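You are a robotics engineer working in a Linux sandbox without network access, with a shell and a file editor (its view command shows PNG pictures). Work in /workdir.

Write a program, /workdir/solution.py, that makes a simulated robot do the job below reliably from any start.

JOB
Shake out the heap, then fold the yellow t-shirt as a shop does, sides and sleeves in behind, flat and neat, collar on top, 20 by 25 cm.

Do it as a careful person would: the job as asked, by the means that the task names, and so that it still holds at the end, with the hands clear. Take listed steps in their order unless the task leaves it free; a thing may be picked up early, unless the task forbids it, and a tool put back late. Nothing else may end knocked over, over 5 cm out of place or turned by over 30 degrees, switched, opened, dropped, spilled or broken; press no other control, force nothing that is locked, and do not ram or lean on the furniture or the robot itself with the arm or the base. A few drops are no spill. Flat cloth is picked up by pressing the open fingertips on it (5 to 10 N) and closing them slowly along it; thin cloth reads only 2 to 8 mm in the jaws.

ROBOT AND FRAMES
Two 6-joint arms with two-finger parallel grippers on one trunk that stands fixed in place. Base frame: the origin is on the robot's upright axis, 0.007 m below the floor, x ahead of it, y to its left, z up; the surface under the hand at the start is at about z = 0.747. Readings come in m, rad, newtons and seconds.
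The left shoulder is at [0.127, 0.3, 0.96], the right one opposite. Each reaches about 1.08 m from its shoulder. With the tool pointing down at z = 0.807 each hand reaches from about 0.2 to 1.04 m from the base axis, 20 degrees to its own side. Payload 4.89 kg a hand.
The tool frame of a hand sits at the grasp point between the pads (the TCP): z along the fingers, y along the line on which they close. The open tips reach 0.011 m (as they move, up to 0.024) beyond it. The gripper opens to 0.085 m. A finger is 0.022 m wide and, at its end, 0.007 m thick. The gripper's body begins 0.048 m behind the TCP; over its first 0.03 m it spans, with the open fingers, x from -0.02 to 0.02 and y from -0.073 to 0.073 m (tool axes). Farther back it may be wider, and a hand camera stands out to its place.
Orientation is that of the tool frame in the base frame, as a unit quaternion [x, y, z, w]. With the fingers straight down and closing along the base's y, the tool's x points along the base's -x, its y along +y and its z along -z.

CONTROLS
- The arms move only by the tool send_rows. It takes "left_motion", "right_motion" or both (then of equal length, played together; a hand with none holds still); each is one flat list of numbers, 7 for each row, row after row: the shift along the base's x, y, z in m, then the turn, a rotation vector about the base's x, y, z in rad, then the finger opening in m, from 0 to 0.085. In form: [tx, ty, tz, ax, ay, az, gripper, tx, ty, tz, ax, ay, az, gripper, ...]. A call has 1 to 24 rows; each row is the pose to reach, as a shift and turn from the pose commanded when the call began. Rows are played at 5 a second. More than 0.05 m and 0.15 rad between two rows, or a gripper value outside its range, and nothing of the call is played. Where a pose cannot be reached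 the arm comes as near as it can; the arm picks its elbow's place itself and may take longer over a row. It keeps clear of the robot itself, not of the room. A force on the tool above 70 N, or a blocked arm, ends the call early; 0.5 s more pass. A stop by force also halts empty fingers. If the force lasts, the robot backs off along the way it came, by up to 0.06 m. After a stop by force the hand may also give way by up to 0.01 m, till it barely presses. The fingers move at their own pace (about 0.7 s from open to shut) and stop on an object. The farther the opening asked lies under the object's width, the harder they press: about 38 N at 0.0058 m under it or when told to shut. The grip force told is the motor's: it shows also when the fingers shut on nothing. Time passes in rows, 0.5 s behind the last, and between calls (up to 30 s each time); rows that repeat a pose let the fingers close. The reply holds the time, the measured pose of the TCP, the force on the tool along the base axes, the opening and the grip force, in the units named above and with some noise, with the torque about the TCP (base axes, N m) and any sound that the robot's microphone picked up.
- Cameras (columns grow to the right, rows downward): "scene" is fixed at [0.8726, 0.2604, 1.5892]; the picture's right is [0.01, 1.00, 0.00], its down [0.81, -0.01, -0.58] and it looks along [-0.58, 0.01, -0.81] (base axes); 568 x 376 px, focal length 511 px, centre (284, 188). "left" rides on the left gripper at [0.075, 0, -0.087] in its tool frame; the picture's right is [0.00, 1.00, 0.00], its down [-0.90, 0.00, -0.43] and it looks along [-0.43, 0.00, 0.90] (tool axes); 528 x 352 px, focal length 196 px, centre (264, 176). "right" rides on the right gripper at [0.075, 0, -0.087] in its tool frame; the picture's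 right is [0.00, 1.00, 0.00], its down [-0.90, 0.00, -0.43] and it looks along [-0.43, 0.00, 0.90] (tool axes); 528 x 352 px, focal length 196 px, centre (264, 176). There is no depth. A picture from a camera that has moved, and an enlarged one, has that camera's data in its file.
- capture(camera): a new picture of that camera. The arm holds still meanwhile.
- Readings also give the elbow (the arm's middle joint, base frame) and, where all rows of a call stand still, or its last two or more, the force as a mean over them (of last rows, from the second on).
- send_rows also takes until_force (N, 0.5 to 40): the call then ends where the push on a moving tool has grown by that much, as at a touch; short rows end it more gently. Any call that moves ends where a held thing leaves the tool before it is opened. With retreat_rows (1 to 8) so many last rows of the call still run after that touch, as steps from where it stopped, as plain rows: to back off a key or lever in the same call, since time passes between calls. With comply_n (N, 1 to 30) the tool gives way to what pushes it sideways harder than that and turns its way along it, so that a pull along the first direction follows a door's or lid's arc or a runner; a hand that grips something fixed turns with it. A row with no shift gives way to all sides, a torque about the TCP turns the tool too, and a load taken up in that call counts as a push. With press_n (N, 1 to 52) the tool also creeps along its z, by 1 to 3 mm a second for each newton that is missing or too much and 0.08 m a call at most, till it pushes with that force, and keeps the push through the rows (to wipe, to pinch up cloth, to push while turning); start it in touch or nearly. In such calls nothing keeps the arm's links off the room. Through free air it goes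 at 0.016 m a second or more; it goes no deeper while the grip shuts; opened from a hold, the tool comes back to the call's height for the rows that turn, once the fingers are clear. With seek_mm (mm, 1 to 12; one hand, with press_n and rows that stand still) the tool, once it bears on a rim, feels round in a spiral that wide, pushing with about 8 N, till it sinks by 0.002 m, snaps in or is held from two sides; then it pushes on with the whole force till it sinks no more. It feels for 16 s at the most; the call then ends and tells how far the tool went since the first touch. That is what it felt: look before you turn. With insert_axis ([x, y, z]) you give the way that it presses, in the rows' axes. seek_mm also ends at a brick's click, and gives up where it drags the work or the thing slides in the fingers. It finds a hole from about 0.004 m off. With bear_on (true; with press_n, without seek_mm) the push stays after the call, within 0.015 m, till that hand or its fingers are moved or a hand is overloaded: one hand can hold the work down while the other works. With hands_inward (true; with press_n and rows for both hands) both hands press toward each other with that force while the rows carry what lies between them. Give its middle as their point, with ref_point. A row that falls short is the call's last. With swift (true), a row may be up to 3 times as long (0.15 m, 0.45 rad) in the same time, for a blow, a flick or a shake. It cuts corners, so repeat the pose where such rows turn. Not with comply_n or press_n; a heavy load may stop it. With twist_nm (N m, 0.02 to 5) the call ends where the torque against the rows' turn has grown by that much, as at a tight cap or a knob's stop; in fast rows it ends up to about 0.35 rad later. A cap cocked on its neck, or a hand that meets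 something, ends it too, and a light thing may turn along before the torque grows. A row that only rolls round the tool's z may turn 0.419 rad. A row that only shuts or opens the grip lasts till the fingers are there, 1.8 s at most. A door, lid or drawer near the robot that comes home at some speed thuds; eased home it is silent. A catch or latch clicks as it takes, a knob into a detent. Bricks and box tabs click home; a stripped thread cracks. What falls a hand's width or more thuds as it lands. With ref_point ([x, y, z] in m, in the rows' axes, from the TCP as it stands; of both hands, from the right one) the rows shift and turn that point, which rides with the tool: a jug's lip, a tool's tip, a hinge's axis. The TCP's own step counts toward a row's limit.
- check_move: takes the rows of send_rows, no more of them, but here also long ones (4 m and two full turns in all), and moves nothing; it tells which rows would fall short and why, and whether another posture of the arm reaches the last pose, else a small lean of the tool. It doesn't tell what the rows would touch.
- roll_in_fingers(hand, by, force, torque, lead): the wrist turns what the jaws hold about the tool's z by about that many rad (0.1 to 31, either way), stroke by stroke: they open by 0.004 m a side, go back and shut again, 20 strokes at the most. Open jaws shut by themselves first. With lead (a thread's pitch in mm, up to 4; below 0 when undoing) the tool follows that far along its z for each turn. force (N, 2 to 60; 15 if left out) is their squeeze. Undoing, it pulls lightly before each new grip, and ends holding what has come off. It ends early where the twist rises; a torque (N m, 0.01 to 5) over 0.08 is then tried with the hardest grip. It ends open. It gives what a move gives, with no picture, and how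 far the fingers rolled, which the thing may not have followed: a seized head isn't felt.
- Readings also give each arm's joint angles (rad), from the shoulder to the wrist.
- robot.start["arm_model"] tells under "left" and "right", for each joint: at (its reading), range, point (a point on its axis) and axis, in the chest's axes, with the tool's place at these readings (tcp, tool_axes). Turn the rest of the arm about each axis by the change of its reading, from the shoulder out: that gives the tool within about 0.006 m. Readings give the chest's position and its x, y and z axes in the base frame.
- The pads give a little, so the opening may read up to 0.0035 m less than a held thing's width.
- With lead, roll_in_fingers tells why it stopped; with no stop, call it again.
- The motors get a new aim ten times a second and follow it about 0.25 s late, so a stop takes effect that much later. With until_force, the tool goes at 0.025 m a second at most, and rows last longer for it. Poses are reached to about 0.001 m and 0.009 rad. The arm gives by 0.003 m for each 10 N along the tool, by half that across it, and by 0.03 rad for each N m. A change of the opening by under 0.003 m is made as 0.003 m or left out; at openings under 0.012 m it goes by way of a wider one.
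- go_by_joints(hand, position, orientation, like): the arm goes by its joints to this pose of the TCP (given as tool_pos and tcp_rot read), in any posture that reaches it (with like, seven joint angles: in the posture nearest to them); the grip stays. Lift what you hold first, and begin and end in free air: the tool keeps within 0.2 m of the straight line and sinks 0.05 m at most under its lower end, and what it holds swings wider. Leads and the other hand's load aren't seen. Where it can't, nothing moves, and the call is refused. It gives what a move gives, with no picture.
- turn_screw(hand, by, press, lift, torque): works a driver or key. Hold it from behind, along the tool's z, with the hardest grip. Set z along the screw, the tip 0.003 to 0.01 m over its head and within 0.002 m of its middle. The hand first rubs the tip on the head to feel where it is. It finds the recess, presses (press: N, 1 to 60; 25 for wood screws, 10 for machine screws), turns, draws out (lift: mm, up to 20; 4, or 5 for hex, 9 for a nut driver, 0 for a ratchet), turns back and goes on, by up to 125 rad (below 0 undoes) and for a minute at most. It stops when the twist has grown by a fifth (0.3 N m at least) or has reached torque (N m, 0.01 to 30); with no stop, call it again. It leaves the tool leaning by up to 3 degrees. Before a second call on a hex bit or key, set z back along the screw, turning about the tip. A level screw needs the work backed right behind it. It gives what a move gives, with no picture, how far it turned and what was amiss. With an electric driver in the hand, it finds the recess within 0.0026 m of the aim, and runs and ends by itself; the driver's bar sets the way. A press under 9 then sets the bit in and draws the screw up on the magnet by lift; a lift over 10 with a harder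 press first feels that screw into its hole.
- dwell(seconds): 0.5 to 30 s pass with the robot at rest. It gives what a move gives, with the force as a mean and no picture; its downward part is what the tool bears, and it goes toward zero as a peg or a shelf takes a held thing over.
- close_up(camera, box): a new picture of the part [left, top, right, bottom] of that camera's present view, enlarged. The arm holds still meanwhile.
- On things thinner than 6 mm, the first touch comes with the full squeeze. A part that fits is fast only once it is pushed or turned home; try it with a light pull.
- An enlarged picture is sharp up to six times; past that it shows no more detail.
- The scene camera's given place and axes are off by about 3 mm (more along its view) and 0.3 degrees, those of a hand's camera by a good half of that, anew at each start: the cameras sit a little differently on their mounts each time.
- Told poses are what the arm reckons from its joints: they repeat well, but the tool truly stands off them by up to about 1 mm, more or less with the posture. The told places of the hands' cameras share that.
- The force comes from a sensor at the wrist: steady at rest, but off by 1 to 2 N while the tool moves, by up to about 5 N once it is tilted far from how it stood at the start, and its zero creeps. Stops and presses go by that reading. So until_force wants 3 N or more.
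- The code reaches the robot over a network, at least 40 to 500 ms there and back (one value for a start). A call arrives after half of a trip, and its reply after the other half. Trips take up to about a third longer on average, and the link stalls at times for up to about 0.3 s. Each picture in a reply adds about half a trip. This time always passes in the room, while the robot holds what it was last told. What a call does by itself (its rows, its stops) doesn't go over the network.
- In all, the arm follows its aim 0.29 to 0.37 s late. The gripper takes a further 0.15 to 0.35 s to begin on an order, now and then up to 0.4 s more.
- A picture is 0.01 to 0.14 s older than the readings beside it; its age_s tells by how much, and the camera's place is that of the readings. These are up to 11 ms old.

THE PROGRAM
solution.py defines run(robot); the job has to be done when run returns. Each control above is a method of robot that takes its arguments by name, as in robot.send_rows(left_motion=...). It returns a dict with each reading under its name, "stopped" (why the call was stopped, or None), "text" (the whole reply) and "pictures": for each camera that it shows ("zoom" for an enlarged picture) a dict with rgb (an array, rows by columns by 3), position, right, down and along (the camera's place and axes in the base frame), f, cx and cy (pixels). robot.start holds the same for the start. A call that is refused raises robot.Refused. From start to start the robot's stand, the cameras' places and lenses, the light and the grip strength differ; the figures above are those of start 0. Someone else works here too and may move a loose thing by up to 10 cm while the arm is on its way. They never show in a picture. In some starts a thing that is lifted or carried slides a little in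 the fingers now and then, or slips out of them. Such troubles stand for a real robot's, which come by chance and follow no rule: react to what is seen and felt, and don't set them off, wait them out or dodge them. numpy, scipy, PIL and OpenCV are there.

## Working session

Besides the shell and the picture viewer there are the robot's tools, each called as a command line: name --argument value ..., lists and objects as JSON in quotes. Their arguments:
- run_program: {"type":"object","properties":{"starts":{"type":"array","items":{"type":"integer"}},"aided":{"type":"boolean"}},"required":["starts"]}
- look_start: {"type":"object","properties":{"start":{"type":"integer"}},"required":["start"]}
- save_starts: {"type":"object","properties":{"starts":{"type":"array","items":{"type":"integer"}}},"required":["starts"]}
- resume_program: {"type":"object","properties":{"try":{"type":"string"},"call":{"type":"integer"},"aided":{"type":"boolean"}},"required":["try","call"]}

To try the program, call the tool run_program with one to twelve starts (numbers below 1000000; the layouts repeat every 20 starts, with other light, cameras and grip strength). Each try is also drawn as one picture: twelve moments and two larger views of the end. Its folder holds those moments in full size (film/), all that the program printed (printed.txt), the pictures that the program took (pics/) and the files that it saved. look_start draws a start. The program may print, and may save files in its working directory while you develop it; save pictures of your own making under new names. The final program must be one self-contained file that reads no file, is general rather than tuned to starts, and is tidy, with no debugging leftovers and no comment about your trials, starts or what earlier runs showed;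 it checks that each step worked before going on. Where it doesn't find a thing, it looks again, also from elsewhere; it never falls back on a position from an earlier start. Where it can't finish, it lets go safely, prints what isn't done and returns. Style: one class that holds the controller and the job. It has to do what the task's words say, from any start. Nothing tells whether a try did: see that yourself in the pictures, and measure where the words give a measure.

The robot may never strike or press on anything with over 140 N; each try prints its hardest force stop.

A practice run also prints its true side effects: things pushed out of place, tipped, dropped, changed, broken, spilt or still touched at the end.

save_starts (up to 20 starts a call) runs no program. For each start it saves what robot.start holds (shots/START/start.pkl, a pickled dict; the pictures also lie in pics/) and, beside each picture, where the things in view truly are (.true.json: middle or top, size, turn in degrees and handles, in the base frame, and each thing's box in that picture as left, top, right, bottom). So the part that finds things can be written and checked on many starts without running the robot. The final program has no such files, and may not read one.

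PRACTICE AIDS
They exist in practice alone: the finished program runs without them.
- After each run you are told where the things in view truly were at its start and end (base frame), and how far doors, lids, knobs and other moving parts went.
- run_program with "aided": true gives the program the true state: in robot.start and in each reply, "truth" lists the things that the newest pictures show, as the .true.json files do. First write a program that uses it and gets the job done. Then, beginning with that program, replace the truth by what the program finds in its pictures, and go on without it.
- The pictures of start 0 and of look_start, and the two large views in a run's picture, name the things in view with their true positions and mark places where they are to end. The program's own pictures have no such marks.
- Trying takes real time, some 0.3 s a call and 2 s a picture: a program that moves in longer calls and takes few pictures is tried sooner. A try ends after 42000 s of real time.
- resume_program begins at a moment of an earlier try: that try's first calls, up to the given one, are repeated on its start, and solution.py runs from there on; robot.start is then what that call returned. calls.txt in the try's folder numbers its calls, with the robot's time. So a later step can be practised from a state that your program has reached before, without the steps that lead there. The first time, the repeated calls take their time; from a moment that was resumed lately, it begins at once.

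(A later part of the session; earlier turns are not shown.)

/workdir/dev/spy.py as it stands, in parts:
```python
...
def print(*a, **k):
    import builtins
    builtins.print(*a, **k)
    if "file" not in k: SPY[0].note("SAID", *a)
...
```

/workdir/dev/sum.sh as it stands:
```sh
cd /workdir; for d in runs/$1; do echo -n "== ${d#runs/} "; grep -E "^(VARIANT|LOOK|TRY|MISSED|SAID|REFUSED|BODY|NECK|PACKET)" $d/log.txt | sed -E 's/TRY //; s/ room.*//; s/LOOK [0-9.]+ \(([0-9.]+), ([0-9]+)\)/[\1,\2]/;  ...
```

run_program --starts '[23,47,40,62,67,68,79,48,73,49]' --aided true

```text
start 23: the program ran to its end; ended at 304 s after 189 calls; force stops 0; side effects: none; picture: runs/016_start23/film.png
truly, at the start (base frame, m): yellow t-shirt middle [0.628, 0.014, 0.776], its own corners (two of the hem, then the upper outer ends) [[0.578, 0.083, 0.747], [0.587, 0.001, 0.742], [0.62, -0.097, 0.742], [0.557, 0.078, 0.742]], the middle of its top edge [0.683, -0.017, 0.743], 17% lying open
truly, at the end (base frame, m): yellow t-shirt middle [0.503, 0.004, 0.747], its own corners (two of the hem, then the upper outer ends) [[0.756, 0.131, 0.743], [0.688, -0.203, 0.749], [0.371, -0.238, 0.757], [0.429, 0.286, 0.759]], the middle of its top edge [0.496, 0.011, 0.747], 73% lying open
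CAP

start 47: the program ran to its end; ended at 314 s after 211 calls; force stops 0; side effects: none; picture: runs/016_start47/film.png
truly, at the start (base frame, m): yellow t-shirt middle [0.533, 0.211, 0.781], its own corners (two of the hem, then the upper outer ends) [[0.453, 0.202, 0.747], [0.525, 0.233, 0.747], [0.566, 0.117, 0.747], [0.461, 0.273, 0.748]], the middle of its top edge [0.632, 0.174, 0.747], 17% lying open; blue jeans middle [0.65, 0.818, 0.78], its own corners (two of the hem, then the upper outer ends) [[0.808, 0.9, 0.769], [0.659, 0.921, 0.772], [0.554, 0.903, 0.748], [0.623, 0.816, 0.752]], the middle of its top edge [0.563, 0.819, 0.747], 24% lying open
truly, at the end (base frame, m): yellow t-shirt middle [0.62, 0.166, 0.751], its own corners (two of the hem, then the upper outer ends) [[0.725, 0.015, 0.747], [0.51, -0.07, 0.753], [0.374, 0.277, 0.756], [0.861, 0.24, 0.747]], the middle of its top edge [0.623, 0.372, 0.749], 83% lying open
CAP

start 40: the program ran to its end; ended at 301 s after 177 calls; force stops 0; side effects: none; picture: runs/016_start40/film.png
truly, at the start (base frame, m): yellow t-shirt middle [0.533, 0.166, 0.782], its own corners (two of the hem, then the upper outer ends) [[0.452, 0.165, 0.748], [0.526, 0.188, 0.748], [0.557, 0.069, 0.748], [0.467, 0.234, 0.75]], the middle of its top edge [0.628, 0.12, 0.748], 17% lying open; blue jeans middle [0.706, 0.759, 0.781], its own corners (two of the hem, then the upper outer ends) [[0.871, 0.826, 0.77], [0.724, 0.862, 0.773], [0.618, 0.853, 0.749], [0.678, 0.76, 0.753]], the middle of its top edge [0.619, 0.769, 0.748], 24% lying open
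truly, at the end (base frame, m): yellow t-shirt middle [0.522, 0.101, 0.752], its own corners (two of the hem, then the upper outer ends) [[0.762, -0.058, 0.761], [0.736, 0.28, 0.756], [0.394, 0.341, 0.776], [0.447, -0.165, 0.757]], the middle of its top edge [0.502, 0.103, 0.753], 72% lying open
CAP

start 62: the program ran to its end; ended at 297 s after 176 calls; force stops 0; side effects: none; picture: runs/016_start62/film.png
truly, at the start (base frame, m): yellow t-shirt middle [0.679, -0.053, 0.774], its own corners (two of the hem, then the upper outer ends) [[0.758, -0.067, 0.741], [0.681, -0.076, 0.74], [0.674, 0.046, 0.74], [0.73, -0.133, 0.742]], the middle of its top edge [0.595, 0.011, 0.741], 17% lying open
truly, at the end (base frame, m): yellow t-shirt middle [0.706, -0.039, 0.743], its own corners (two of the hem, then the upper outer ends) [[0.854, 0.208, 0.741], [0.54, 0.205, 0.751], [0.466, -0.137, 0.752], [0.969, -0.157, 0.751]], the middle of its top edge [0.701, -0.253, 0.741], 95% lying open
CAP

start 67: the program ran to its end; ended at 298 s after 211 calls; force stops 0; side effects: none; picture: runs/016_start67/film.png
truly, at the start (base frame, m): yellow t-shirt middle [0.533, 0.211, 0.781], its own corners (two of the hem, then the upper outer ends) [[0.453, 0.202, 0.747], [0.525, 0.233, 0.747], [0.566, 0.117, 0.747], [0.461, 0.273, 0.748]], the middle of its top edge [0.632, 0.174, 0.747], 17% lying open; blue jeans middle [0.65, 0.818, 0.78], its own corners (two of the hem, then the upper outer ends) [[0.808, 0.9, 0.769], [0.659, 0.921, 0.772], [0.554, 0.903, 0.748], [0.623, 0.816, 0.752]], the middle of its top edge [0.563, 0.819, 0.747], 24% lying open
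truly, at the end (base frame, m): yellow t-shirt middle [0.595, 0.114, 0.753], its own corners (two of the hem, then the upper outer ends) [[0.418, 0.299, 0.749], [0.652, 0.312, 0.747], [0.853, 0.137, 0.752], [0.448, -0.089, 0.767]], the middle of its top edge [0.67, -0.074, 0.755], 77% lying open
CAP

start 68: the program ran to its end; ended at 296 s after 179 calls; force stops 0; side effects: none; picture: runs/016_start68/film.png
truly, at the start (base frame, m): yellow t-shirt middle [0.567, 0.173, 0.771], its own corners (two of the hem, then the upper outer ends) [[0.487, 0.172, 0.738], [0.561, 0.195, 0.737], [0.59, 0.076, 0.737], [0.502, 0.241, 0.739]], the middle of its top edge [0.662, 0.126, 0.737], 17% lying open
truly, at the end (base frame, m): yellow t-shirt middle [0.628, 0.087, 0.742], its own corners (two of the hem, then the upper outer ends) [[0.411, -0.07, 0.745], [0.383, 0.239, 0.75], [0.719, 0.27, 0.737], [0.721, -0.07, 0.742]], the middle of its top edge [0.843, 0.094, 0.74], 87% lying open
CAP

start 79: the program ran to its end; ended at 311 s after 216 calls; force stops 0; side effects: none; picture: runs/016_start79/film.png
truly, at the start (base frame, m): yellow t-shirt middle [0.531, 0.173, 0.78], its own corners (two of the hem, then the upper outer ends) [[0.45, 0.169, 0.747], [0.524, 0.195, 0.747], [0.558, 0.077, 0.746], [0.463, 0.239, 0.748]], the middle of its top edge [0.627, 0.13, 0.747], 17% lying open
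truly, at the end (base frame, m): yellow t-shirt middle [0.629, 0.142, 0.751], its own corners (two of the hem, then the upper outer ends) [[0.459, -0.108, 0.752], [0.719, -0.047, 0.747], [0.885, 0.269, 0.754], [0.387, 0.239, 0.749]], the middle of its top edge [0.627, 0.355, 0.749], 90% lying open
CAP

start 48: the program ran to its end; ended at 298 s after 161 calls; force stops 0; side effects: none; picture: runs/016_start48/film.png
truly, at the start (base frame, m): yellow t-shirt middle [0.567, 0.173, 0.771], its own corners (two of the hem, then the upper outer ends) [[0.487, 0.172, 0.738], [0.561, 0.195, 0.737], [0.59, 0.076, 0.737], [0.502, 0.241, 0.739]], the middle of its top edge [0.662, 0.126, 0.737], 17% lying open
truly, at the end (base frame, m): yellow t-shirt middle [0.628, 0.137, 0.74], its own corners (two of the hem, then the upper outer ends) [[0.469, -0.076, 0.739], [0.751, -0.095, 0.738], [0.893, 0.238, 0.739], [0.385, 0.262, 0.752]], the middle of its top edge [0.639, 0.352, 0.738], 93% lying open
CAP

start 73: the program ran to its end; ended at 294 s after 198 calls; force stops 0; side effects: none; picture: runs/016_start73/film.png
truly, at the start (base frame, m): yellow t-shirt middle [0.558, 0.23, 0.775], its own corners (two of the hem, then the upper outer ends) [[0.524, 0.297, 0.747], [0.523, 0.201, 0.742], [0.597, 0.125, 0.742], [0.48, 0.314, 0.742]], the middle of its top edge [0.547, 0.299, 0.742], 17% lying open; blue jeans middle [0.668, 0.808, 0.775], its own corners (two of the hem, then the upper outer ends) [[0.824, 0.893, 0.765], [0.674, 0.912, 0.767], [0.57, 0.891, 0.743], [0.641, 0.805, 0.747]], the middle of its top edge [0.581, 0.808, 0.742], 24% lying open
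truly, at the end (base frame, m): yellow t-shirt middle [0.581, 0.164, 0.745], its own corners (two of the hem, then the upper outer ends) [[0.475, -0.121, 0.751], [0.798, -0.031, 0.746], [0.787, 0.353, 0.744], [0.42, 0.263, 0.754]], the middle of its top edge [0.512, 0.37, 0.743], 91% lying open
CAP

start 49: the program ran to its end; ended at 292 s after 194 calls; force stops 0; side effects: none; picture: runs/016_start49/film.png
truly, at the start (base frame, m): yellow t-shirt middle [0.556, 0.141, 0.767], its own corners (two of the hem, then the upper outer ends) [[0.475, 0.14, 0.733], [0.549, 0.164, 0.733], [0.579, 0.044, 0.733], [0.49, 0.21, 0.735]], the middle of its top edge [0.65, 0.094, 0.733], 17% lying open
truly, at the end (base frame, m): yellow t-shirt middle [0.63, 0.124, 0.735], its own corners (two of the hem, then the upper outer ends) [[0.467, -0.095, 0.733], [0.751, -0.092, 0.733], [0.895, 0.233, 0.738], [0.391, 0.238, 0.749]], the middle of its top edge [0.635, 0.339, 0.734], 93% lying open
CAP
```

```bash
cd /workdir; sh dev/sum.sh '016_*' | sed -E 's/ n[01]\.[0-9]+//g; s/\[(0\.[0-9]+),[0-9]+\]/\1/g; s/ b0\.0/ b/g' | grep .;  cat runs/016_*/log.txt | grep '^      !' | grep -v "as was asked" | cut -c1-200 | head
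```

```text
== 016_start23 0.17 0.17 corners= MISSED {'right': (0.0305,0.0),'left': (0.027,0.006)} 0.16 corners= 0.53 corners~ 0.56 edge~ 0.91 b08 [0.042,0.072] side= 0.95 b07 [0.085,0.078] side~ 0.96 b1 [0.103,0.073] hem= 0.9 b1 [0.034,0.083] side~ 0.94 b06 [0.083,0.093] hem~ 0.96 b08 [0.09,0.078] side~ 0.93 b21 [0.101,0.084] sleeves~ 0.73 SAID CAP 
== 016_start40 0.17 0.17 corners~ 0.64 edge~ 0.93 b09 [0.07,0.078] side= 0.92 b14 [0.092,0.076] hem~ 0.86 b09 [0.038,0.078] side~ 0.88 b23 [0.081,0.092] hem~ 0.77 b23 [0.016,0.062] side~ 0.83 b24 [0.067,0.086] side= 0.88 b17 [0.068,0.086] side~ 0.84 b54 [0.091,0.075] sleeves~ 0.72 SAID CAP 
== 016_start47 0.17 0.17 corners~ 0.57 corners~ 0.56 edge~ 0.83 b23 [0.095,0.042] hem= 0.84 b15 [0.03,0.016] side~ 0.86 b46 [0.073,0.063] hem~ 0.79 b65 [0.013,0.047] side~ 0.87 b37 [0.084,0.098] side= 0.9 b29 [0.082,0.096] side= 0.85 b38 [0.084,0.077] hem~ 0.85 b11 [0.031,0.062] side~ 0.84 b32 [0.074,0.09] side~ 0.83 b59 [0.057,0.097] SAID CAP 
== 016_start48 0.17 0.17 corners~ 0.6 edge~ 0.9 b07 [0.068,0.06] side= 0.94 b1 [0.087,0.089] hem~ 0.95 b06 [0.084,0.08] side~ 0.95 b07 [0.083,0.09] hem~ 0.88 b07 [0.05,0.057] side~ 0.83 b35 [0.079,0.081] side= 0.9 b2 [0.076,0.091] side= 0.93 b1 [0.074,0.097] SAID CAP 
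== 016_start49 0.17 0.17 corners~ 0.61 edge~ 0.92 b09 [0.08,0.07] side= 0.97 b06 [0.084,0.103] hem~ 0.97 b07 [0.094,0.087] side~ 0.93 b12 [0.084,0.103] side= 0.95 b07 [0.082,0.101] hem~ 0.89 b08 [0.073,0.073] side~ 0.9 b13 [0.074,0.098] hem~ 0.83 b15 [0.045,0.067] side~ 0.89 b19 [0.077,0.086] side= 0.93 b1 [0.086,0.1] SAID CAP 
== 016_start62 0.17 0.17 corners= 0.49 corners~ 0.61 corners~ 0.57 edge~ 0.95 b07 [0.076,0.074] side~ 0.93 b11 [0.089,0.078] hem~ 0.81 b14 [0.024,0.046] side~ 0.81 b39 [0.09,0.065] sleeves~ 0.73 edge~ 0.9 b11 [0.042,0.064] side= 0.95 b06 [0.093,0.074] SAID CAP 
== 016_start67 0.17 0.17 corners= 0.64 edge~ 0.89 b11 [0.076,0.068] side= 0.94 b05 [0.085,0.098] hem~ 0.96 b04 [0.082,0.085] side~ 0.88 b55 [0.082,0.1] side= 0.94 b08 [0.076,0.105] hem~ 0.91 b06 [0.047,0.079] side~ 0.9 b38 [0.082,0.103] side= 0.89 b24 [0.083,0.087] hem~ 0.87 b07 [0.073,0.043] side~ 0.9 b21 [0.089,0.09] side~ 0.77 b0.111 [0.054,0.092] SAID CAP 
== 016_start68 0.17 0.17 corners~ 0.59 edge~ 0.93 b06 [0.067,0.082] side= 0.95 b08 [0.097,0.083] hem~ 0.88 b09 [0.083,0.068] side~ 0.86 b6 [0.084,0.087] side= 0.92 b1 [0.08,0.097] side= 0.91 b16 [0.075,0.093] side= 0.91 b11 [0.068,0.093] side~ 0.9 b19 [0.076,0.099] hem= 0.87 b06 [0.019,0.045] SAID CAP 
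== 016_start73 0.17 0.17 corners~ 0.52 edge~ 0.58 corners~ 0.71 edge~ 0.87 b08 [0.048,-0.024] side~ MISSED {'left': (0.0272,0.0041),'right': (0.0258,0.0007)} 0.86 b07 [0.034,-0.025] sleeves~ 0.66 edge~ 0.82 b11 [0.049,-0.023] side~ MISSED {'left': (0.0268,0.0041),'right': (0.026,0.0)} 0.8 b1 [0.042,-0.024] sleeves~ 0.73 edge~ 0.94 b09 [0.07,0.019] side~ MISSED {'left': (0.0264,0.0037),'right': (0.0257,0.0)} 0.93 b08 [0.074,0.02] side~ 0.91 b11 [0.016,0.086] SAID CAP 
== 016_start79 0.17 0.17 corners~ 0.61 edge~ 0.89 b08 [0.056,0.074] side= 0.93 b07 [0.087,0.08] hem~ 0.93 b08 [0.079,0.073] side~ 0.91 b23 [0.079,0.096] side= 0.92 b08 [0.071,0.095] hem~ 0.92 b07 [0.077,0.057] side~ 0.95 b05 [0.091,0.076] hem~ MISSED {'right': (0.0256,0.0),'left': (0.0255,0.004)} 0.94 b07 [0.088,0.079] hem~ MISSED {'right': (0.026,0.0008),'left': (0.0254,0.004)} 0.94 b09 [0.089,0.078] hem~ MISSED {'right': (0.026,0.0008),'left': (0.0256,0.0044)} 0.94 b09 [0.09,0.078] hem~ 0.93 b07 [0.079,0.064] side~ 0.9 b36 [0.083,0.094] SAID CAP 
```

```bash
cd /workdir; for r in 016_start79 016_start73; do grep -B11 MISSED runs/$r/log.txt | grep -E "  at|press_n|drift" | cut -c1-270; done; echo; grep -B11 pinched runs/016_start79/log.txt | grep -E "  at|press_n" | tail -8| cut -c1-270; python3 - <<'E'
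import glob,ast,numpy as np
v={'left':[],'right':[]}
for f in glob.glob('/workdir/runs/01[2-6]_*/log.txt'):
    for l in open(f):
        if l.startswith(('pinched','MISSED')):
            for h,(z,o) in ast.literal_eval(l.split(' ',1)[1]).items(): v[h].append(o)
for h in v: print(h,np.histogram(v[h],[-1,.0004,.001,.0015,.002,.003,.004,.005,.007,.01,.015,1])[0])
E
```

```text
  at {'right': [0.476, 0.104, 0.023, 0.756, 0.343, -0.364], 'left': [0.187, 0.045, 0.023, 0.202, 0.0, 0.0]}
drift right [0.008, 0.01] 0.006
drift left [0.004, 0.006] 0.006
#150 real 2429 cpu 0.0 sim 229.4 send_rows {'right_motion': 7, 'left_motion': 7, 'press_n': 7.0} | l [0.4413, 0.2425, 0.7707] F[-4.6, 1.4, 21.6] o0.004 g23.0 | r [0.7396, 0.3486, 0.7708] F[-0.6, -1.7, 6.7] o0.0 g49.3
  at {'right': [0.474, 0.103, 0.023, 0.756, 0.309, -0.327], 'left': [0.186, 0.032, 0.023, 0.234, 0.0, 0.0]}
drift right [0.004, 0.01] 0.005
drift left [0.002, 0.006] 0.006
#163 real 2528 cpu 0.0 sim 242.7 send_rows {'right_motion': 7, 'left_motion': 7, 'press_n': 7.0} | l [0.4409, 0.2297, 0.7706] F[-3.0, 0.9, 10.0] o0.004 g15.2 | r [0.7319, 0.3466, 0.7712] F[-1.9, -1.2, 7.3] o0.0008 g63.3
  at {'right': [0.472, 0.101, 0.023, 0.757, 0.309, -0.327], 'left': [0.182, 0.028, 0.023, 0.239, 0.0, 0.0]}
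drift right [0.004, 0.01] 0.007
drift left [0.002, 0.006] 0.005
#176 real 2629 cpu 0.0 sim 258.1 send_rows {'right_motion': 7, 'left_motion': 7, 'press_n': 7.0} | l [0.4377, 0.2253, 0.7708] F[-1.2, 0.0, 10.7] o0.0044 g15.8 | r [0.7319, 0.3429, 0.7712] F[0.2, -4.7, 8.9] o0.0008 g62.5
  at {'left': [0.092, -0.005, 0.023, 0.757, 0.0, 0.0], 'right': [0.457, 0.069, 0.023, 0.68, 0.346, -0.428]}
drift left [-0.004, 0.004] 0.004
drift right [0.004, 0.006] 0.01
#82 real 1348 cpu 0.0 sim 127.7 send_rows {'left_motion': 7, 'right_motion': 7, 'press_n': 7.0} | l [0.3842, 0.2049, 0.7681] F[-1.1, 0.2, 3.1] o0.0041 g18.1 | r [0.7392, 0.3563, 0.7667] F[-3.1, 3.6, 4.5] o0.0007 g78.6
  at {'left': [0.105, -0.002, 0.023, 0.963, 0.0, 0.0], 'right': [0.465, 0.055, 0.023, 0.664, 0.339, -0.433]}
drift left [-0.002, 0.004] 0.006
drift right [0.004, 0.006] 0.008
#128 real 2139 cpu 0.0 sim 196.7 send_rows {'left_motion': 7, 'right_motion': 7, 'press_n': 7.0} | l [0.401, 0.2141, 0.7677] F[0.0, 1.1, 3.1] o0.0041 g30.3 | r [0.7513, 0.3417, 0.7669] F[-0.4, -0.7, 6.2] o0.0 g67.8
  at {'left': [0.092, -0.006, 0.023, 0.873, 0.0, 0.0], 'right': [0.449, 0.084, 0.023, 0.696, 0.353, -0.422]}
drift left [-0.002, 0.006] 0.006
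drift right [0.004, 0.008] 0.021
#174 real 2858 cpu 0.0 sim 262.7 send_rows {'left_motion': 7, 'right_motion': 7, 'press_n': 7.0} | l [0.3876, 0.208, 0.7673] F[0.9, 0.3, 7.5] o0.0037 g27.7 | r [0.7305, 0.3707, 0.7666] F[-1.0, 1.8, 3.0] o0.0 g68.0

  at {'right': [0.206, -0.31, 0.023, -0.078, 0.0, 0.0], 'left': [0.492, -0.33, 0.023, -0.078, 0.0, 0.0]}
#117 real 1925 cpu 0.0 sim 180.6 send_rows {'right_motion': 7, 'left_motion': 7, 'press_n': 7.0} | l [0.7773, -0.0671, 0.77] F[-0.6, -0.5, 9.4] o0.004 g12.5 | r [0.4891, -0.0752, 0.772] F[1.0, 1.5, 9.8] o0.004 g15.7
  at {'left': [0.145, -0.0, 0.023, 0.658, 0.0, 0.0], 'right': [0.474, 0.086, 0.023, 0.744, 0.271, -0.294]}
#133 real 2171 cpu 0.0 sim 204.4 send_rows {'left_motion': 7, 'right_motion': 7, 'press_n': 7.0} | l [0.4097, 0.1996, 0.7713] F[0.3, -0.1, 3.2] o0.0036 g23.5 | r [0.7334, 0.3273, 0.7733] F[1.1, -1.4, 8.2] o0.004 g17.4
  at {'right': [0.471, 0.097, 0.023, 0.754, 0.308, -0.328], 'left': [0.184, 0.028, 0.023, 0.228, 0.0, 0.0]}
#189 real 2721 cpu 0.0 sim 270.7 send_rows {'right_motion': 7, 'left_motion': 7, 'press_n': 7.0} | l [0.4397, 0.2246, 0.7707] F[-0.4, -0.1, 12.8] o0.0044 g22.2 | r [0.7297, 0.339, 0.7727] F[0.8, 0.7, 8.0] o0.0029 g62.7
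  at {'right': [0.115, -0.278, 0.023, -0.836, 0.0, 0.0], 'left': [0.443, -0.344, 0.023, 0.083, 0.0, 0.0]}
#205 real 2947 cpu 0.0 sim 293.2 send_rows {'right_motion': 7, 'left_motion': 7, 'press_n': 7.0} | l [0.7261, -0.087, 0.7701] F[0.3, -3.0, 9.0] o0.0025 g62.6 | r [0.4064, -0.0581, 0.772] F[-1.3, -1.2, 5.2] o0.0025 g62.6
left [  0   0   1   2 143 162 148  48  34   2   0]
right [  5   4   0   6 136 176 139  33  38   0   0]
```

```bash
cd /workdir && wc dev/main.py && cat dev/main.py
```

```text
  884  5706 47468 dev/main.py
"""Shakes out a heaped t-shirt and folds it as a shop does.

The shirt is lifted, stretched, shaken and drawn down onto the table until it lies flat, face down, with its hem
toward the robot. Then both sides are folded in, the hem is folded up, and the packet is turned over.

All planning is in the table's frame: from the middle of its near edge, x away from the robot, y to the left, z up.
A pose is (x, y, z, yaw, lean about x, lean about y) of a hand whose fingers point down.
A spot is a place on the cloth and the way along the table in which the fingers gather it.
A lie is (x, y, angle) of the shirt's pattern on the table.
"""
from itertools import combinations, permutations, product

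import cv2
import numpy as np
from scipy import ndimage
from scipy.optimize import least_squares
from scipy.spatial import KDTree
from scipy.spatial.transform import Rotation

WIDTH, LENGTH = 0.20, 0.25
SPRING = 0.022  # how much wider than between its fold lines the packet comes to lie
GRIP_ASIDE = 0.072  # how far from its middle line the hands take it

HANDS = ("left", "right")
SIDE = {"left": 1.0, "right": -1.0}
TOOL_DOWN = Rotation.from_quat([0, 1, 0, 0])
OPEN = 0.085
TIP, HOVER, HANG, LOOKOUT = 0.023, 0.16, 0.53, 0.56  # heights of the TCP over the table
HAND_BALLS = np.array([(0, 0, -0.264, 0.046), (0, 0, -0.185, 0.044), (-0.015, 0, -0.13, 0.045), (0, 0, -0.08, 0.036),
                       (0.075, 0, -0.095, 0.03), (0, 0.045, -0.06, 0.025), (0, -0.045, -0.06, 0.025), (0, 0, 0, 0.025)])

TABLE_DEPTH, TABLE_HALF_WIDTH = 0.80, 0.68
AWAY = np.array([1.0, 0.0])
PIXEL, MAP_SHAPE = 0.002, (430, 680)
YELLOW = 0.42

# The shirt's pattern: u across the chest, v up from the top of the collar.
HEM, SLEEVE = np.array([0.172, -0.465]), np.array([0.262, -0.107])
HALF = np.array([(0.05, 0.007), (0.062, -0.008), (0.143, -0.036), SLEEVE, (0.207, -0.198), (0.172, -0.19), HEM])
PATTERN = np.vstack([[(0.0, 0.0)], HALF, HALF[::-1] * [-1, 1]])
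MIDDLE = np.array([0.0, -0.22])
AREA = 0.183


def unit(v):
    return np.asarray(v, float) / max(np.linalg.norm(v), 1e-9)


def perp(v):
    return np.array([-v[1], v[0]])


def bearing(v):
    return np.arctan2(v[1], v[0])


def wrap(angle):
    return (angle + np.pi) % (2 * np.pi) - np.pi


def turned(points, angle):
    c, s = np.cos(angle), np.sin(angle)
    return np.stack([c * points[..., 0] - s * points[..., 1], s * points[..., 0] + c * points[..., 1]], -1)


def along_outline(polygon, count):
    ring = np.vstack([polygon, polygon[:1]])
    marks = np.r_[0, np.cumsum(np.linalg.norm(np.diff(ring, axis=0), axis=1))]
    return np.stack([np.interp(np.linspace(0, marks[-1], count, endpoint=False), marks, c) for c in ring.T], -1)


def signed_distance(mask):
    inside, outside = (cv2.distanceTransform(m.astype("u1"), cv2.DIST_L2, cv2.DIST_MASK_PRECISE) for m in (mask, ~mask))
    return PIXEL * np.where(mask, 0.5 - inside, outside - 0.5).astype("f4")


def lookup(field, cells):
    flat = cells.reshape(-1, cells.shape[-2], 2).astype("f4")
    return np.concatenate([cv2.remap(field, flat[k:k + 30000], None, cv2.INTER_LINEAR, borderMode=cv2.BORDER_REPLICATE)
                           for k in range(0, len(flat), 30000)]).reshape(cells.shape[:-1])


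def to_cell(xy):
    return ([TABLE_DEPTH, TABLE_HALF_WIDTH] - np.asarray(xy, float))[..., ::-1] / PIXEL


def from_cell(cell):
    return [TABLE_DEPTH, TABLE_HALF_WIDTH] - np.asarray(cell, float)[..., ::-1] * PIXEL


class ShirtFolder:
    """The controller and the job. A step that fails raises RuntimeError."""

    def __init__(self, robot):
        cv2.setNumThreads(1)
        self.robot, self.state = robot, robot.start
        self.grip = {hand: OPEN for hand in HANDS}
        self.turn, self.origin = Rotation.identity(), np.array([0.0, 0.0, 0.747])
        self.near, self.mid = 0.0, 0.0  # where the middle of the hem is laid
        self.level, self.view = 0.003, None  # of the last look: the cloth's height and the left hand's picture
        self.mask = self.field = self.outline = self.cloth = None
        self.held = []  # where the hands last let go
        self.looked_again = False
        self.axis = AWAY  # from the hem to the collar
        sheet = np.zeros((500, 500), "u1")
        cv2.fillPoly(sheet, [np.round(((PATTERN - MIDDLE) / PIXEL + 250) * 16).astype("i4")], 1, shift=4)
        self.sheet = signed_distance(sheet > 0) + PIXEL / 2

    # ---- frames and the arms' shape

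    def to_base(self, points):
        return np.asarray(points, float) @ self.turn.as_matrix().T + self.origin

    def to_table(self, points):
        return (np.asarray(points, float) - self.origin) @ self.turn.as_matrix()

    def pose(self, hand):
        rot = self.turn.inv() * Rotation.from_quat(self.state[hand + "_tcp_rot"]) * TOOL_DOWN.inv()
        yaw = wrap(2 * np.arctan2(*rot.as_quat()[2:]))
        lean = (rot * Rotation.from_rotvec([0, 0, -yaw])).as_rotvec()
        return np.r_[self.to_table(self.state[hand + "_tool_pos"]), yaw, lean[:2]]

    def poses(self, hands=HANDS):
        return {hand: self.pose(hand) for hand in hands}

    @staticmethod
    def rotation(pose):
        return Rotation.from_rotvec([pose[4], pose[5], 0]) * Rotation.from_rotvec([0, 0, pose[3]]) * TOOL_DOWN

    def shoulder(self, hand):
        return self.to_table([0.06, 0.42 * SIDE[hand], 0.96])

    def arm(self, hand, pose):
        """The ends of the upper arm and of the forearm, the wrist's middle joint, and how far the arm is stretched."""
        side, foot = SIDE[hand], self.shoulder(hand)
        along = self.rotation(pose).apply([0, 0, 1])
        wrist = pose[:3] - 0.242 * along
        swivel = bearing(wrist - foot) + side * np.arcsin(min(0.134 / np.linalg.norm((wrist - foot)[:2]), 1))
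        out = np.array([np.cos(swivel), np.sin(swivel), 0])
        across = np.r_[perp(out), 0]
        knuckle = wrist - 0.1 * unit(np.cross(along, across))
        far, high = (knuckle - foot) @ out, knuckle[2] - foot[2]
        stretch = np.hypot(far, high)
        bend = np.arccos(np.clip((stretch ** 2 + 0.425 ** 2 - 0.392 ** 2) / (0.85 * stretch), -1, 1))
        rise = np.arctan2(high, far) + bend
        elbow = foot + 0.425 * np.r_[np.cos(rise) * out[:2], np.sin(rise)]
        inset = 0.138 * side * across
        return (foot - inset, elbow - inset, elbow, knuckle + 0.127 * side * across, knuckle), stretch

    def at(self, hand, xy, z, yaw=0.0, lean=(0.0, 0.0)):
        """A pose within the arm's reach: leant further as far as the table leaves room, and beyond that shifted."""
        outward = -perp(unit(np.asarray(xy) - self.shoulder(hand)[:2]))
        pose = np.r_[xy, z, yaw, lean]
        for _ in range(60):
            stretch = self.arm(hand, pose)[1]
            if 0.17 < stretch < 0.80:
                break
            sense = np.sign(stretch - 0.5)
            if sense * pose[4:] @ outward < min(0.58 + z, 0.98):
                pose[4:] += 0.05 * sense * outward
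            else:
                pose[0] -= 0.005 * sense
        return pose

    def shifted(self, hand, pose, way, rise):
        return self.at(hand, pose[:2] + way, pose[2] + rise, pose[3], pose[4:])

    def balls(self, hand, pose):
        """The arm as rows of centre and radius: five for the upper arm, six for the forearm, then wrist and hand."""
        root, upper, elbow, forearm, knuckle = self.arm(hand, pose)[0]
        centres = np.vstack([np.linspace(root, upper, 6)[1:], np.linspace(elbow, forearm, 6), (forearm + knuckle) / 2,
                             knuckle, pose[:3] + self.rotation(pose).apply(HAND_BALLS[:, :3])])
        return np.c_[centres, [0.056] * 4 + [0.084, 0.061] + [0.056] * 4 + [0.047] * 3 + list(HAND_BALLS[:, 3])]

    def room(self, poses):
        """The least gap that the arms leave to each other, themselves, table, walls, trunk and the wrists' stops."""
        def gap(a, b):
            return (np.linalg.norm(a[:, None, :3] - b[:, :3], axis=-1) - a[:, None, 3] - b[:, 3]).min()

        arms = {hand: self.balls(hand, poses[hand]) for hand in HANDS}
        gaps = [gap(*arms.values())]
        for hand, balls in arms.items():
            x, y, z, radii = balls.T
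            yaw, swivel = poses[hand][3], bearing(balls[13, :3] - self.shoulder(hand))
            gaps += [gap(balls[:4], balls[12:]), (z - radii)[:16].min(),
                     (np.minimum(TABLE_HALF_WIDTH + 0.045 - np.abs(y), TABLE_DEPTH + 0.01 - x) - radii).min(),
                     (np.linalg.norm(self.to_base(balls[5:, :3])[:, :2], axis=1) - radii[5:]).min() - 0.08,
                     0.3 * (2.9 - max(abs(yaw), abs(yaw - swivel)))]
        return min(gaps)

    def rooms(self, ways):
        return np.array([self.room(dict(zip(ways, poses))) for poses in zip(*ways.values())])

    # ---- moving

    def motions(self, ways):
        motions = {}
        for hand, way in ways.items():
            here = self.state[hand + "_tool_pos"]
            back = Rotation.from_quat(self.state[hand + "_tcp_rot"]).inv()
            rows = [[*(self.to_base(pose[:3]) - here), *(self.turn * self.rotation(pose) * back).as_rotvec(),
                     self.grip[hand]] for pose in way]
            motions[hand + "_motion"] = np.ravel(rows).tolist()
        return motions

    def cut(self, ways, step, turn):
        """Cuts ways (hand -> poses, as many for each hand) into rows of an even pace."""
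        ways = {hand: np.array([self.pose(hand), *way]) for hand, way in ways.items()}
        rows = 1e-6
        for way in ways.values():
            legs = np.diff(way, axis=0)
            shift, yaw, lean = (np.linalg.norm(part, axis=1) for part in np.split(legs, [3, 4], axis=1))
            spin = np.hypot(yaw, lean) + 0.5 * np.minimum(yaw, lean)
            rows = np.maximum(rows, np.maximum(shift / step, spin / turn))
        marks = np.r_[0, np.cumsum(rows)]
        times = np.linspace(0, marks[-1], int(np.ceil(marks[-1])) + 1)[1:]
        return {hand: np.stack([np.interp(times, marks, c) for c in way.T], -1) for hand, way in ways.items()}

    def play(self, rows, **options):
        """Plays rows and checks that the hands arrived. With until_force, tells whether they met something."""
        for first in range(0, max(map(len, rows.values())), 24):
            part = {hand: way[first:first + 24] for hand, way in rows.items()}
            self.state = self.robot.send_rows(**self.motions(part), **options)
            if self.state["stopped"]:
                if "until_force" in options:
                    return True
                raise RuntimeError(f"a move was stopped ({self.state['stopped']})")
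            if any(np.linalg.norm(self.pose(hand)[:3] - way[-1][:3]) > 0.02 for hand, way in part.items()):
                raise RuntimeError("a hand fell short of its aim")
        return False

    def move(self, ways, step=0.045, **options):
        swift = step > 0.05
        return self.play(self.cut(ways, step, 0.3 if swift else 0.13), swift=swift, **options)

    def clear(self, ways):
        return "fall short" not in self.robot.check_move(**self.motions(ways))["text"]

    def routes(self, goals):
        """Ways through the air to these poses, with both hands at once or one after the other; the roomiest first."""
        def tightness(ways):
            return (np.minimum(self.rooms(self.cut(ways, 0.06, 0.3)) - 0.035, 0) ** 2).sum()

        stations = {hand: (pose, self.shifted(hand, pose, 0, max(HOVER - pose[2], 0)), goals[hand])
                    for hand, pose in self.poses().items()}
        both, early, late = (1, 2), (1, 2, 2, 2), (0, 0, 1, 2)
        return sorted(({hand: [stations[hand][k] for k in order] for hand, order in zip(HANDS, orders)}
                       for orders in ((both, both), (early, late), (late, early))), key=tightness)

    def travel(self, goals, opening):
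        ways = next(filter(self.clear, self.routes(goals)), None)
        if ways is None:
            raise RuntimeError("the arms are in each other's way")
        self.grip = {hand: opening for hand in HANDS}
        self.move(ways, 0.10 if self.rooms(self.cut(ways, 0.06, 0.3)).min() > 0.025 else 0.045)

    # ---- seeing

    def capture(self, hand):
        return self.robot.capture(camera=hand)["pictures"][hand]

    @staticmethod
    def project(pic, points):
        rays = points - pic["position"]
        depth = np.maximum(rays @ pic["along"], 1e-3)
        return pic["cx"] + pic["f"] * (rays @ pic["right"]) / depth, pic["cy"] + pic["f"] * (rays @ pic["down"]) / depth

    def sample(self, pic, image, xy, z):
        """What an image taken by this camera shows at these places, and which of them are in its view."""
        col, row = self.project(pic, self.to_base(np.dstack([xy, np.full(xy.shape[:2], z)])))
        seen = (col >= 0) & (row >= 0) & (col <= image.shape[1] - 1) & (row <= image.shape[0] - 1)
        return cv2.remap(image, col.astype("f4"), row.astype("f4"), cv2.INTER_LINEAR), seen

    def find_table(self, pics):
        """Sets the table's frame from its brown rim."""
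        self.turn, self.origin = Rotation.identity(), self.origin * [0, 0, 1]
        step = 0.004
        xs, ys = np.arange(0.05, 1.1, step), np.arange(-1.1, 1.1, step)
        grid = np.dstack(np.meshgrid(xs, ys, indexing="ij"))
        rims = []
        for pic in pics:
            rgb = cv2.GaussianBlur(pic["rgb"].astype("f4"), (0, 0), 0.7) + 8
            rim = cv2.morphologyEx(np.log(rgb[..., 0] / rgb[..., 2]), cv2.MORPH_TOPHAT, np.ones((9, 9), "u1"))
            rims.append(np.minimum(rim, 0.3))

        def rim_map(places):
            views = [self.sample(pic, rim, places, 0.0) for pic, rim in zip(pics, rims)]
            return np.nan_to_num(np.fmin.reduce([np.where(seen, view, np.nan) for view, seen in views]))

        front, yaw = xs < 0.6, 0.0
        for offsets in (np.arange(-24, 25, 1.0), np.arange(-0.75, 0.8, 0.25)):
            yaw = max(yaw + np.radians(offsets), key=lambda angle: rim_map(turned(grid[front], angle)).sum(1).max())
        rim = rim_map(turned(grid, yaw))
        row = int(np.argmax(rim[front].sum(1)))
        sides = np.percentile(rim[row:row + int(0.6 / step)], 40, axis=0)
        left, right = ys[np.argmax(sides * (ys > 0.2))], ys[np.argmax(sides * (ys < -0.2))]
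        if abs((left - right) / 2 - TABLE_HALF_WIDTH) > 0.05:
            return False
        self.turn = Rotation.from_rotvec([0, 0, yaw])
        self.origin = self.turn.apply([xs[row], (left + right) / 2, self.origin[2]])
        return True

    def tint(self, pic):
        """How much yellower than the table each cell of the map is; NaN out of view and behind the fingers."""
        places = from_cell(np.dstack(np.indices(MAP_SHAPE)[::-1]))
        rgb, seen = self.sample(pic, pic["rgb"], places, self.level)
        rows, cols = np.indices(pic["rgb"].shape[:2])
        down, aside = (rows - pic["cy"]) / pic["f"], np.abs(cols - pic["cx"]) / pic["f"]
        free = ((down < 0.09) | (aside < 0.28) & (down < 0.42)).astype("u1")
< truncated lines 312-614 >
....30), (0.65, 0.45), (1.0, HANG))] for hand in HANDS}
        return {hand: [*way, self.at(hand, (self.near, self.mid + SIDE[hand] * max(span, 0.3) / 2), TIP, way[-1][3])]
                for hand, way in ways.items()}

    def spreading_plans(self, kind, spots):
        for plan in self.plans(spots, self.hanging, turnable=True):
            left, right = (plan["ways"][hand][1][:2] for hand in HANDS)
            yield {**plan, "kind": kind, "gap": np.linalg.norm(left - right),
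                   "turns_over": perp(right - left) @ (self.cloth.mean(0) - left) < 0}

    def plan_for_open(self, lie, face_up):
        """Holds that differ from the last one open the folds which that left. The hem is to be held last, face down.

        Any other hold had better leave the face up, as taking the hem after it mostly turns the shirt over.
        """
        outwards = perp(self.axis), -perp(self.axis)
        sleeves, hems = zip(*map(self.tips, outwards))
        square = self.sharpness(hems) > (0.25 if self.share() > 0.83 else 0.32)
        holds = [("sleeves", 0.0, [self.corner_spot(tip) for tip in sleeves])]
        if all(square) and np.linalg.norm(hems[0] - hems[1]) > 0.28:
            holds.append(("hem", 1.0, self.edge_spots(*hems)))
        for outward, sleeve, hem, is_square in zip(outwards, sleeves, hems, square):
            if is_square and self.sleeve_is_out(lie, outward):
                holds.append(("side", 2 * (sleeve - lie[:2]) @ outward, [self.corner_spot(hem), self.corner_spot(sleeve)]))
        plans = []
        for kind, merit, spots in holds:
            new = any(all(np.linalg.norm(xy - old) > 0.08 for old in self.held) for xy, _ in spots)
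            for plan in self.spreading_plans(kind, spots):
                face_down = plan["turns_over"] == face_up
                plans.append({**plan, "merit": plan["merit"] + merit + 2 * (face_down == (kind == "hem")) + 4 * new})
        return self.choose(plans)

    def plan_for_crumpled(self):
        """What hung lowest the last time is an edge or a corner of the shirt itself: that is held next."""
        def depth(tip):
            return tip[0] - self.held[0][0] if self.held else 0.0

        edges, pairs = [], []
        for (a, sharp_a), (b, sharp_b) in combinations(self.corners(), 2):
            gap, sharp = np.linalg.norm(a - b), sharp_a + sharp_b
            crooked = np.abs(self.outside_shirt(np.linspace(a, b, 20))).max()
            if min(depth(a), depth(b)) > 0.12 and min(sharp_a, sharp_b) > 0.28 and 0.2 < gap < 0.47 and crooked < 0.06:
                edges.append((10 + sharp + 2 * (depth(a) + depth(b)) - 5 * crooked, "edge", self.edge_spots(a, b)))
            elif gap > 0.15:
                promise = gap + 0.3 * sharp + 3 * max(depth(a), depth(b)) - 0.15 * abs(a[0] - b[0])
                pairs.append((promise, "corners", [self.corner_spot(a), self.corner_spot(b)]))
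        holds = sorted(edges + pairs, key=lambda hold: -hold[0])[:8]
        return next(filter(None, (self.choose(self.spreading_plans(kind, spots)) for _, kind, spots in holds)), None)

    def drawing_down(self, hand, top, x):
        """The course down to the table's near side, with the wrist ahead as far as the shoulder leaves room."""
        way = np.array([x, top[1], TIP + 0.012]) - top[:3]
        lean = np.clip(3 * (np.linalg.norm((top[:3] + way - self.shoulder(hand))[:2]) - 0.35), 0, 0.35)
        return [self.at(hand, top[:2] + k * way[:2], top[2] + k * way[2], top[3], (0.0, -k * lean))
                for k in (0.25, 0.5, 0.75, 1.0)]

    def spread(self, plan):
        """Lifts the pinched shirt, stretches and shakes it in the air, and draws it down onto the table."""
        lag = {hand: 0.045 * (plan["kind"] == "side" and hand == plan["hands"][0]) for hand in HANDS}
        rising = {hand: [*way[:-2], self.at(hand, way[-2][:2], HANG - lag[hand], way[-2][3])]
                  for hand, way in self.hanging(self.poses()).items()}
        self.move(rising, 0.075)
        reach = plan["gap"] + 0.03 if plan["kind"] == "side" else 0.6
        self.move({hand: [np.r_[pose[0], self.mid + SIDE[hand] * reach / 2, pose[2:]]]
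                   for hand, pose in self.poses().items()}, until_force=3.5)
        if not all(map(self.holding, HANDS)):
            print("Trouble: the shirt slipped out of a hand.")
            return
        tops = {hand: pose - [0, 0.01 * SIDE[hand], 0, 0, 0, 0] for hand, pose in self.poses().items()}
        if not (plan["kind"] == "hem" and plan["turns_over"]):
            shakes = np.outer([0, 1, 1, 0, 0, 1, 1, 0, 0, 0], [-0.09, 0, 0.07, 0, 0, 0])
            self.play({hand: top + shakes for hand, top in tops.items()}, swift=True)
        self.move({hand: self.drawing_down(hand, top, self.near + lag[hand]) for hand, top in tops.items()}, 0.06)
        self.held = [pose[:2] for pose in self.poses().values()]
        self.release(-AWAY)

    def toss(self, spots):
        """Lifts the shirt with one hand at the first of these spots in reach, shakes it and draws it along the table."""
        def course(start):
            return {h: [self.at(h, pose[:2], 0.25, pose[3]),
                        self.at(h, (self.near + 0.25, self.mid - 0.1 * SIDE[h]), 0.66),
                        self.at(h, (self.near + 0.18, self.mid + 0.22 * SIDE[h]), 0.05, 1.2 * SIDE[h])]
                    for h, pose in start.items()}

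        self.held = []
        plan = next(filter(None, (self.choose(self.plans([spot], course, turnable=True)) for spot in spots)), None)
        if plan is None:
            raise RuntimeError("the shirt is out of reach")
        if self.pinch(plan, 0.04, 0.008, slack=0.03):
            hand, = plan["hands"]
            lifted, top, end = course(self.poses([hand]))[hand]
            self.move({hand: [lifted, top]}, 0.08)
            shakes = np.outer([1, 1, 0, 0] * 3, [0, 0.07 * SIDE[hand], -0.10, 0.35, 0, 0])
            self.play({hand: top + shakes}, swift=True)
            self.move({hand: [end]}, 0.07)
        self.let_go()

    def shake_out(self):
        """Spreads the shirt again and again until it lies flat and face down, with its hem toward the robot."""
        crumpled, slack = 0, 0.011
        for count in range(18):
            self.look()
            crumpled = 0 if self.share() > 0.755 else crumpled + 1
            if crumpled:
                plan = self.plan_for_crumpled()
            else:
                lie, off = self.fit()
                face_up = self.neckline(self.from_pattern(lie, np.zeros(2))) > 0.62
                if not face_up and self.axis @ AWAY > 0.96:
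                    sleeves_out = all(self.sleeve_is_out(lie, side * perp(self.axis)) for side in (1, -1))
                    if sleeves_out and off < slack and self.share() > 1 - 10.5 * slack:
                        return
                    slack = min(slack + 0.003, 0.018)
                plan = self.plan_for_open(lie, face_up)
            if plan is None or crumpled > 5:
                spots = [self.corner_spot(tip) for tip, _ in self.corners()]
                self.toss(spots[count % 3:] + spots)
                crumpled = 0
            elif self.pinch(plan, 0.04, 0.008, slack=0.015 if self.share() > 0.33 else 0.03):
                self.spread(plan)
            self.let_go()
        raise RuntimeError("the shirt does not come to lie flat")

    # ---- folding

    def leaning(self, hand, tip, z, yaw, way, lean):
        """The pose with the fingertips at this place and height, and the wrist leant the given way."""
        return self.at(hand, tip + TIP * np.sin(lean) * way, z + TIP * np.cos(lean), yaw, lean * perp(way))

    def arching(self, point, inward, height, lean, land):
        """The course that carries pinched edges over the line through a point and lays them down beyond it."""
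        def course(start):
            ways = {}
            for hand, pose in start.items():
                reach = (point - pose[:2]) @ inward
                ways[hand] = [self.leaning(hand, pose[:2] + inward * (reach - 0.003) * (1 - np.cos(np.pi * k)),
                                           height * reach * np.sin(np.pi * k) + land * k + 0.004, pose[3], inward, lean * k)
                              for k in (0.15, 0.3, 0.45, 0.6, 0.75, 0.9, 1.0)]
            return ways
        return course

    def carry(self, edges, inward, course, bite, width, thick):
        """Pinches so much cloth at two places on an edge, carries it along a course and lets go."""
        spots = [(xy + (bite - width / 2) * inward, inward) for xy in edges]
        plan = self.choose(self.plans(spots, course))
        if plan is None:
            raise RuntimeError("the arms have no room for a fold")
        if not self.pinch(plan, width, thick):
            return False
        self.move(course(self.poses()), 0.035)
        self.release(inward)
        return True

    def fold_side(self, point, inward):
        sleeve, hem = self.tips(-inward)
        edges = [self.rim(xy + 0.03 * inward, -inward) for xy in (sleeve - 0.008 * self.axis, hem + 0.013 * self.axis)]
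        return self.carry(edges, inward, self.arching(point, inward, 0.8, 0.7, 0.018), 0.03, 0.034, 0.002)

    def fold_left_side(self):
        lie, off = self.fit()
        if off > 0.026:
            raise RuntimeError("the shirt no longer lies flat")
        return self.fold_side(lie[:2] + (WIDTH - SPRING) / 2 * perp(self.axis), -perp(self.axis))

    def fold_right_side(self):
        point, across, crooked = self.straight_edge(-perp(self.axis))
        self.axis = perp(across)
        waist = point - 0.12 * self.axis
        if crooked > 0.015 or abs((self.rim(waist, across) - waist) @ across - HEM[0] - (WIDTH - SPRING) / 2) > 0.022:
            raise RuntimeError("the first side did not fold in straight")
        return self.fold_side(point + (WIDTH - SPRING) * across, -across)

    def fold_hem_up(self):
        centre, length, width, fill = self.packet()
        if length < 0.43 or abs(width - WIDTH) > 0.025 or fill < 0.85:
            raise RuntimeError("the second side did not fold in straight")
        edges = [self.rim(centre + side * perp(self.axis), -self.axis) for side in (GRIP_ASIDE, -GRIP_ASIDE)]
        line = centre + (length / 2 - LENGTH + 0.012) * self.axis
        return self.carry(edges, self.axis, self.arching(line, self.axis, 0.6, 0.6, 0.03), 0.031, 0.034, 0.006)

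    def checked_packet(self, complaint):
        centre, length, width, fill = self.packet()
        if max(abs(length - LENGTH), abs(width - WIDTH)) > 0.035 or fill < 0.8:
            raise RuntimeError(complaint)
        return centre, length

    def turn_over(self):
        """Lifts the packet by its fold, drawn taut, until it hangs, and lays it down again on its other face."""
        def course(start):
            stations = ((0.03, 0.12, 0), (-0.02, 0.23, 0), (-0.14, 0.26, 0.1), (-0.01, 0.15, 0.5), (0.115, 0.035, 0.85),
                        (0.145, 0.022, 0.9))
            apart = 0.012 * unit(start["left"][:2] - start["right"][:2])
            return {hand: [self.leaning(hand, pose[:2] + on * self.axis + SIDE[hand] * apart, z, pose[3], self.axis, lean)
                           for on, z, lean in stations] for hand, pose in start.items()}

        centre, _ = self.checked_packet("the hem did not fold up straight")
        sides = [centre + side * perp(self.axis) for side in (GRIP_ASIDE, -GRIP_ASIDE)]
        back = max(np.linalg.norm(self.rim(xy, -self.axis, 0.011) - xy) for xy in sides)
        if not self.carry([xy - back * self.axis for xy in sides], self.axis, course, 0.05, 0.055, 0.012):
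            return False
        self.axis = -self.axis
        return True

    def pat(self):
        """Presses the packet flat along both sides, from the fold toward the collar."""
        centre, length = self.checked_packet("the packet came apart as it was turned over")
        for side, up in product((GRIP_ASIDE, -GRIP_ASIDE), (0.022, 0.09, 0.155)):
            spot = centre + (up - length / 2) * self.axis + side * perp(self.axis), self.axis
            plan = self.choose(self.plans([spot], lambda start: {hand: [] for hand in start}, turnable=True))
            if plan is not None:
                hand, = plan["hands"]
                self.approach(plan, 0.02)
                down = plan["ways"][hand][1]
                self.move({hand: [self.shifted(hand, down, 0, 0.025)]})
                self.move({hand: [self.shifted(hand, down, 0, 0.005)]}, until_force=5.0)
        return True

    def fold(self):
        """Each step first checks what the one before it left."""
        for step, level in ((self.fold_left_side, 0.008), (self.fold_right_side, 0.01), (self.fold_hem_up, 0.018),
                            (self.turn_over, 0.018), (self.pat, 0.016)):
            for _ in range(4):
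                if step():
                    break
                self.let_go()
                self.look(self.level)
            else:
                raise RuntimeError("the fingers get no hold of the shirt's edge")
            self.look(level)

    def inspect(self, tolerance):
        centre, length, width, fill = self.packet()
        size = f"{100 * width:.1f} by {100 * length:.1f} cm"
        if max(abs(width - WIDTH), abs(length - LENGTH)) > tolerance or fill < 0.925 - 3 * tolerance:
            raise RuntimeError(f"the packet measures {size} and fills {fill:.0%} of that")
        if self.neckline(centre + (length / 2 - 0.007) * self.axis) < 0.62:
            raise RuntimeError("the collar does not show on top")
        print(f"The shirt is folded to {size}, collar on top.")

    # ---- the job

    def undo(self):
        """Shakes the folds out of a shirt that is folded too far to be spread by its corners."""
        self.look(0.01)
        if len(self.cloth) * PIXEL ** 2 < 0.105:
            centre = self.packet()[0]
            self.toss([self.corner_spot(self.rim(centre, way)) for way in (self.axis, -self.axis)])

    def run(self):
        try:
            self.survey()
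        except (RuntimeError, self.robot.Refused) as trouble:
            print(f"Not done: the shirt is neither shaken out nor folded; {trouble}.")
            return
        folding = False
        for tolerance in (0.014, 0.016, 0.018, 0.022, 0.026, 0.03):
            try:
                if folding:
                    self.undo()
                folding = False
                self.shake_out()
                folding = True
                self.fold()
                self.inspect(tolerance)
                return
            except (RuntimeError, self.robot.Refused) as trouble:
                print(f"Trouble: {trouble}.")
                self.let_go()
        try:
            self.look()
        except (RuntimeError, self.robot.Refused) as trouble:
            print(f"Trouble: {trouble}.")
        print("Not done: the shirt is not folded neatly." if folding else "Not done: the shirt is neither flat nor folded.")
```

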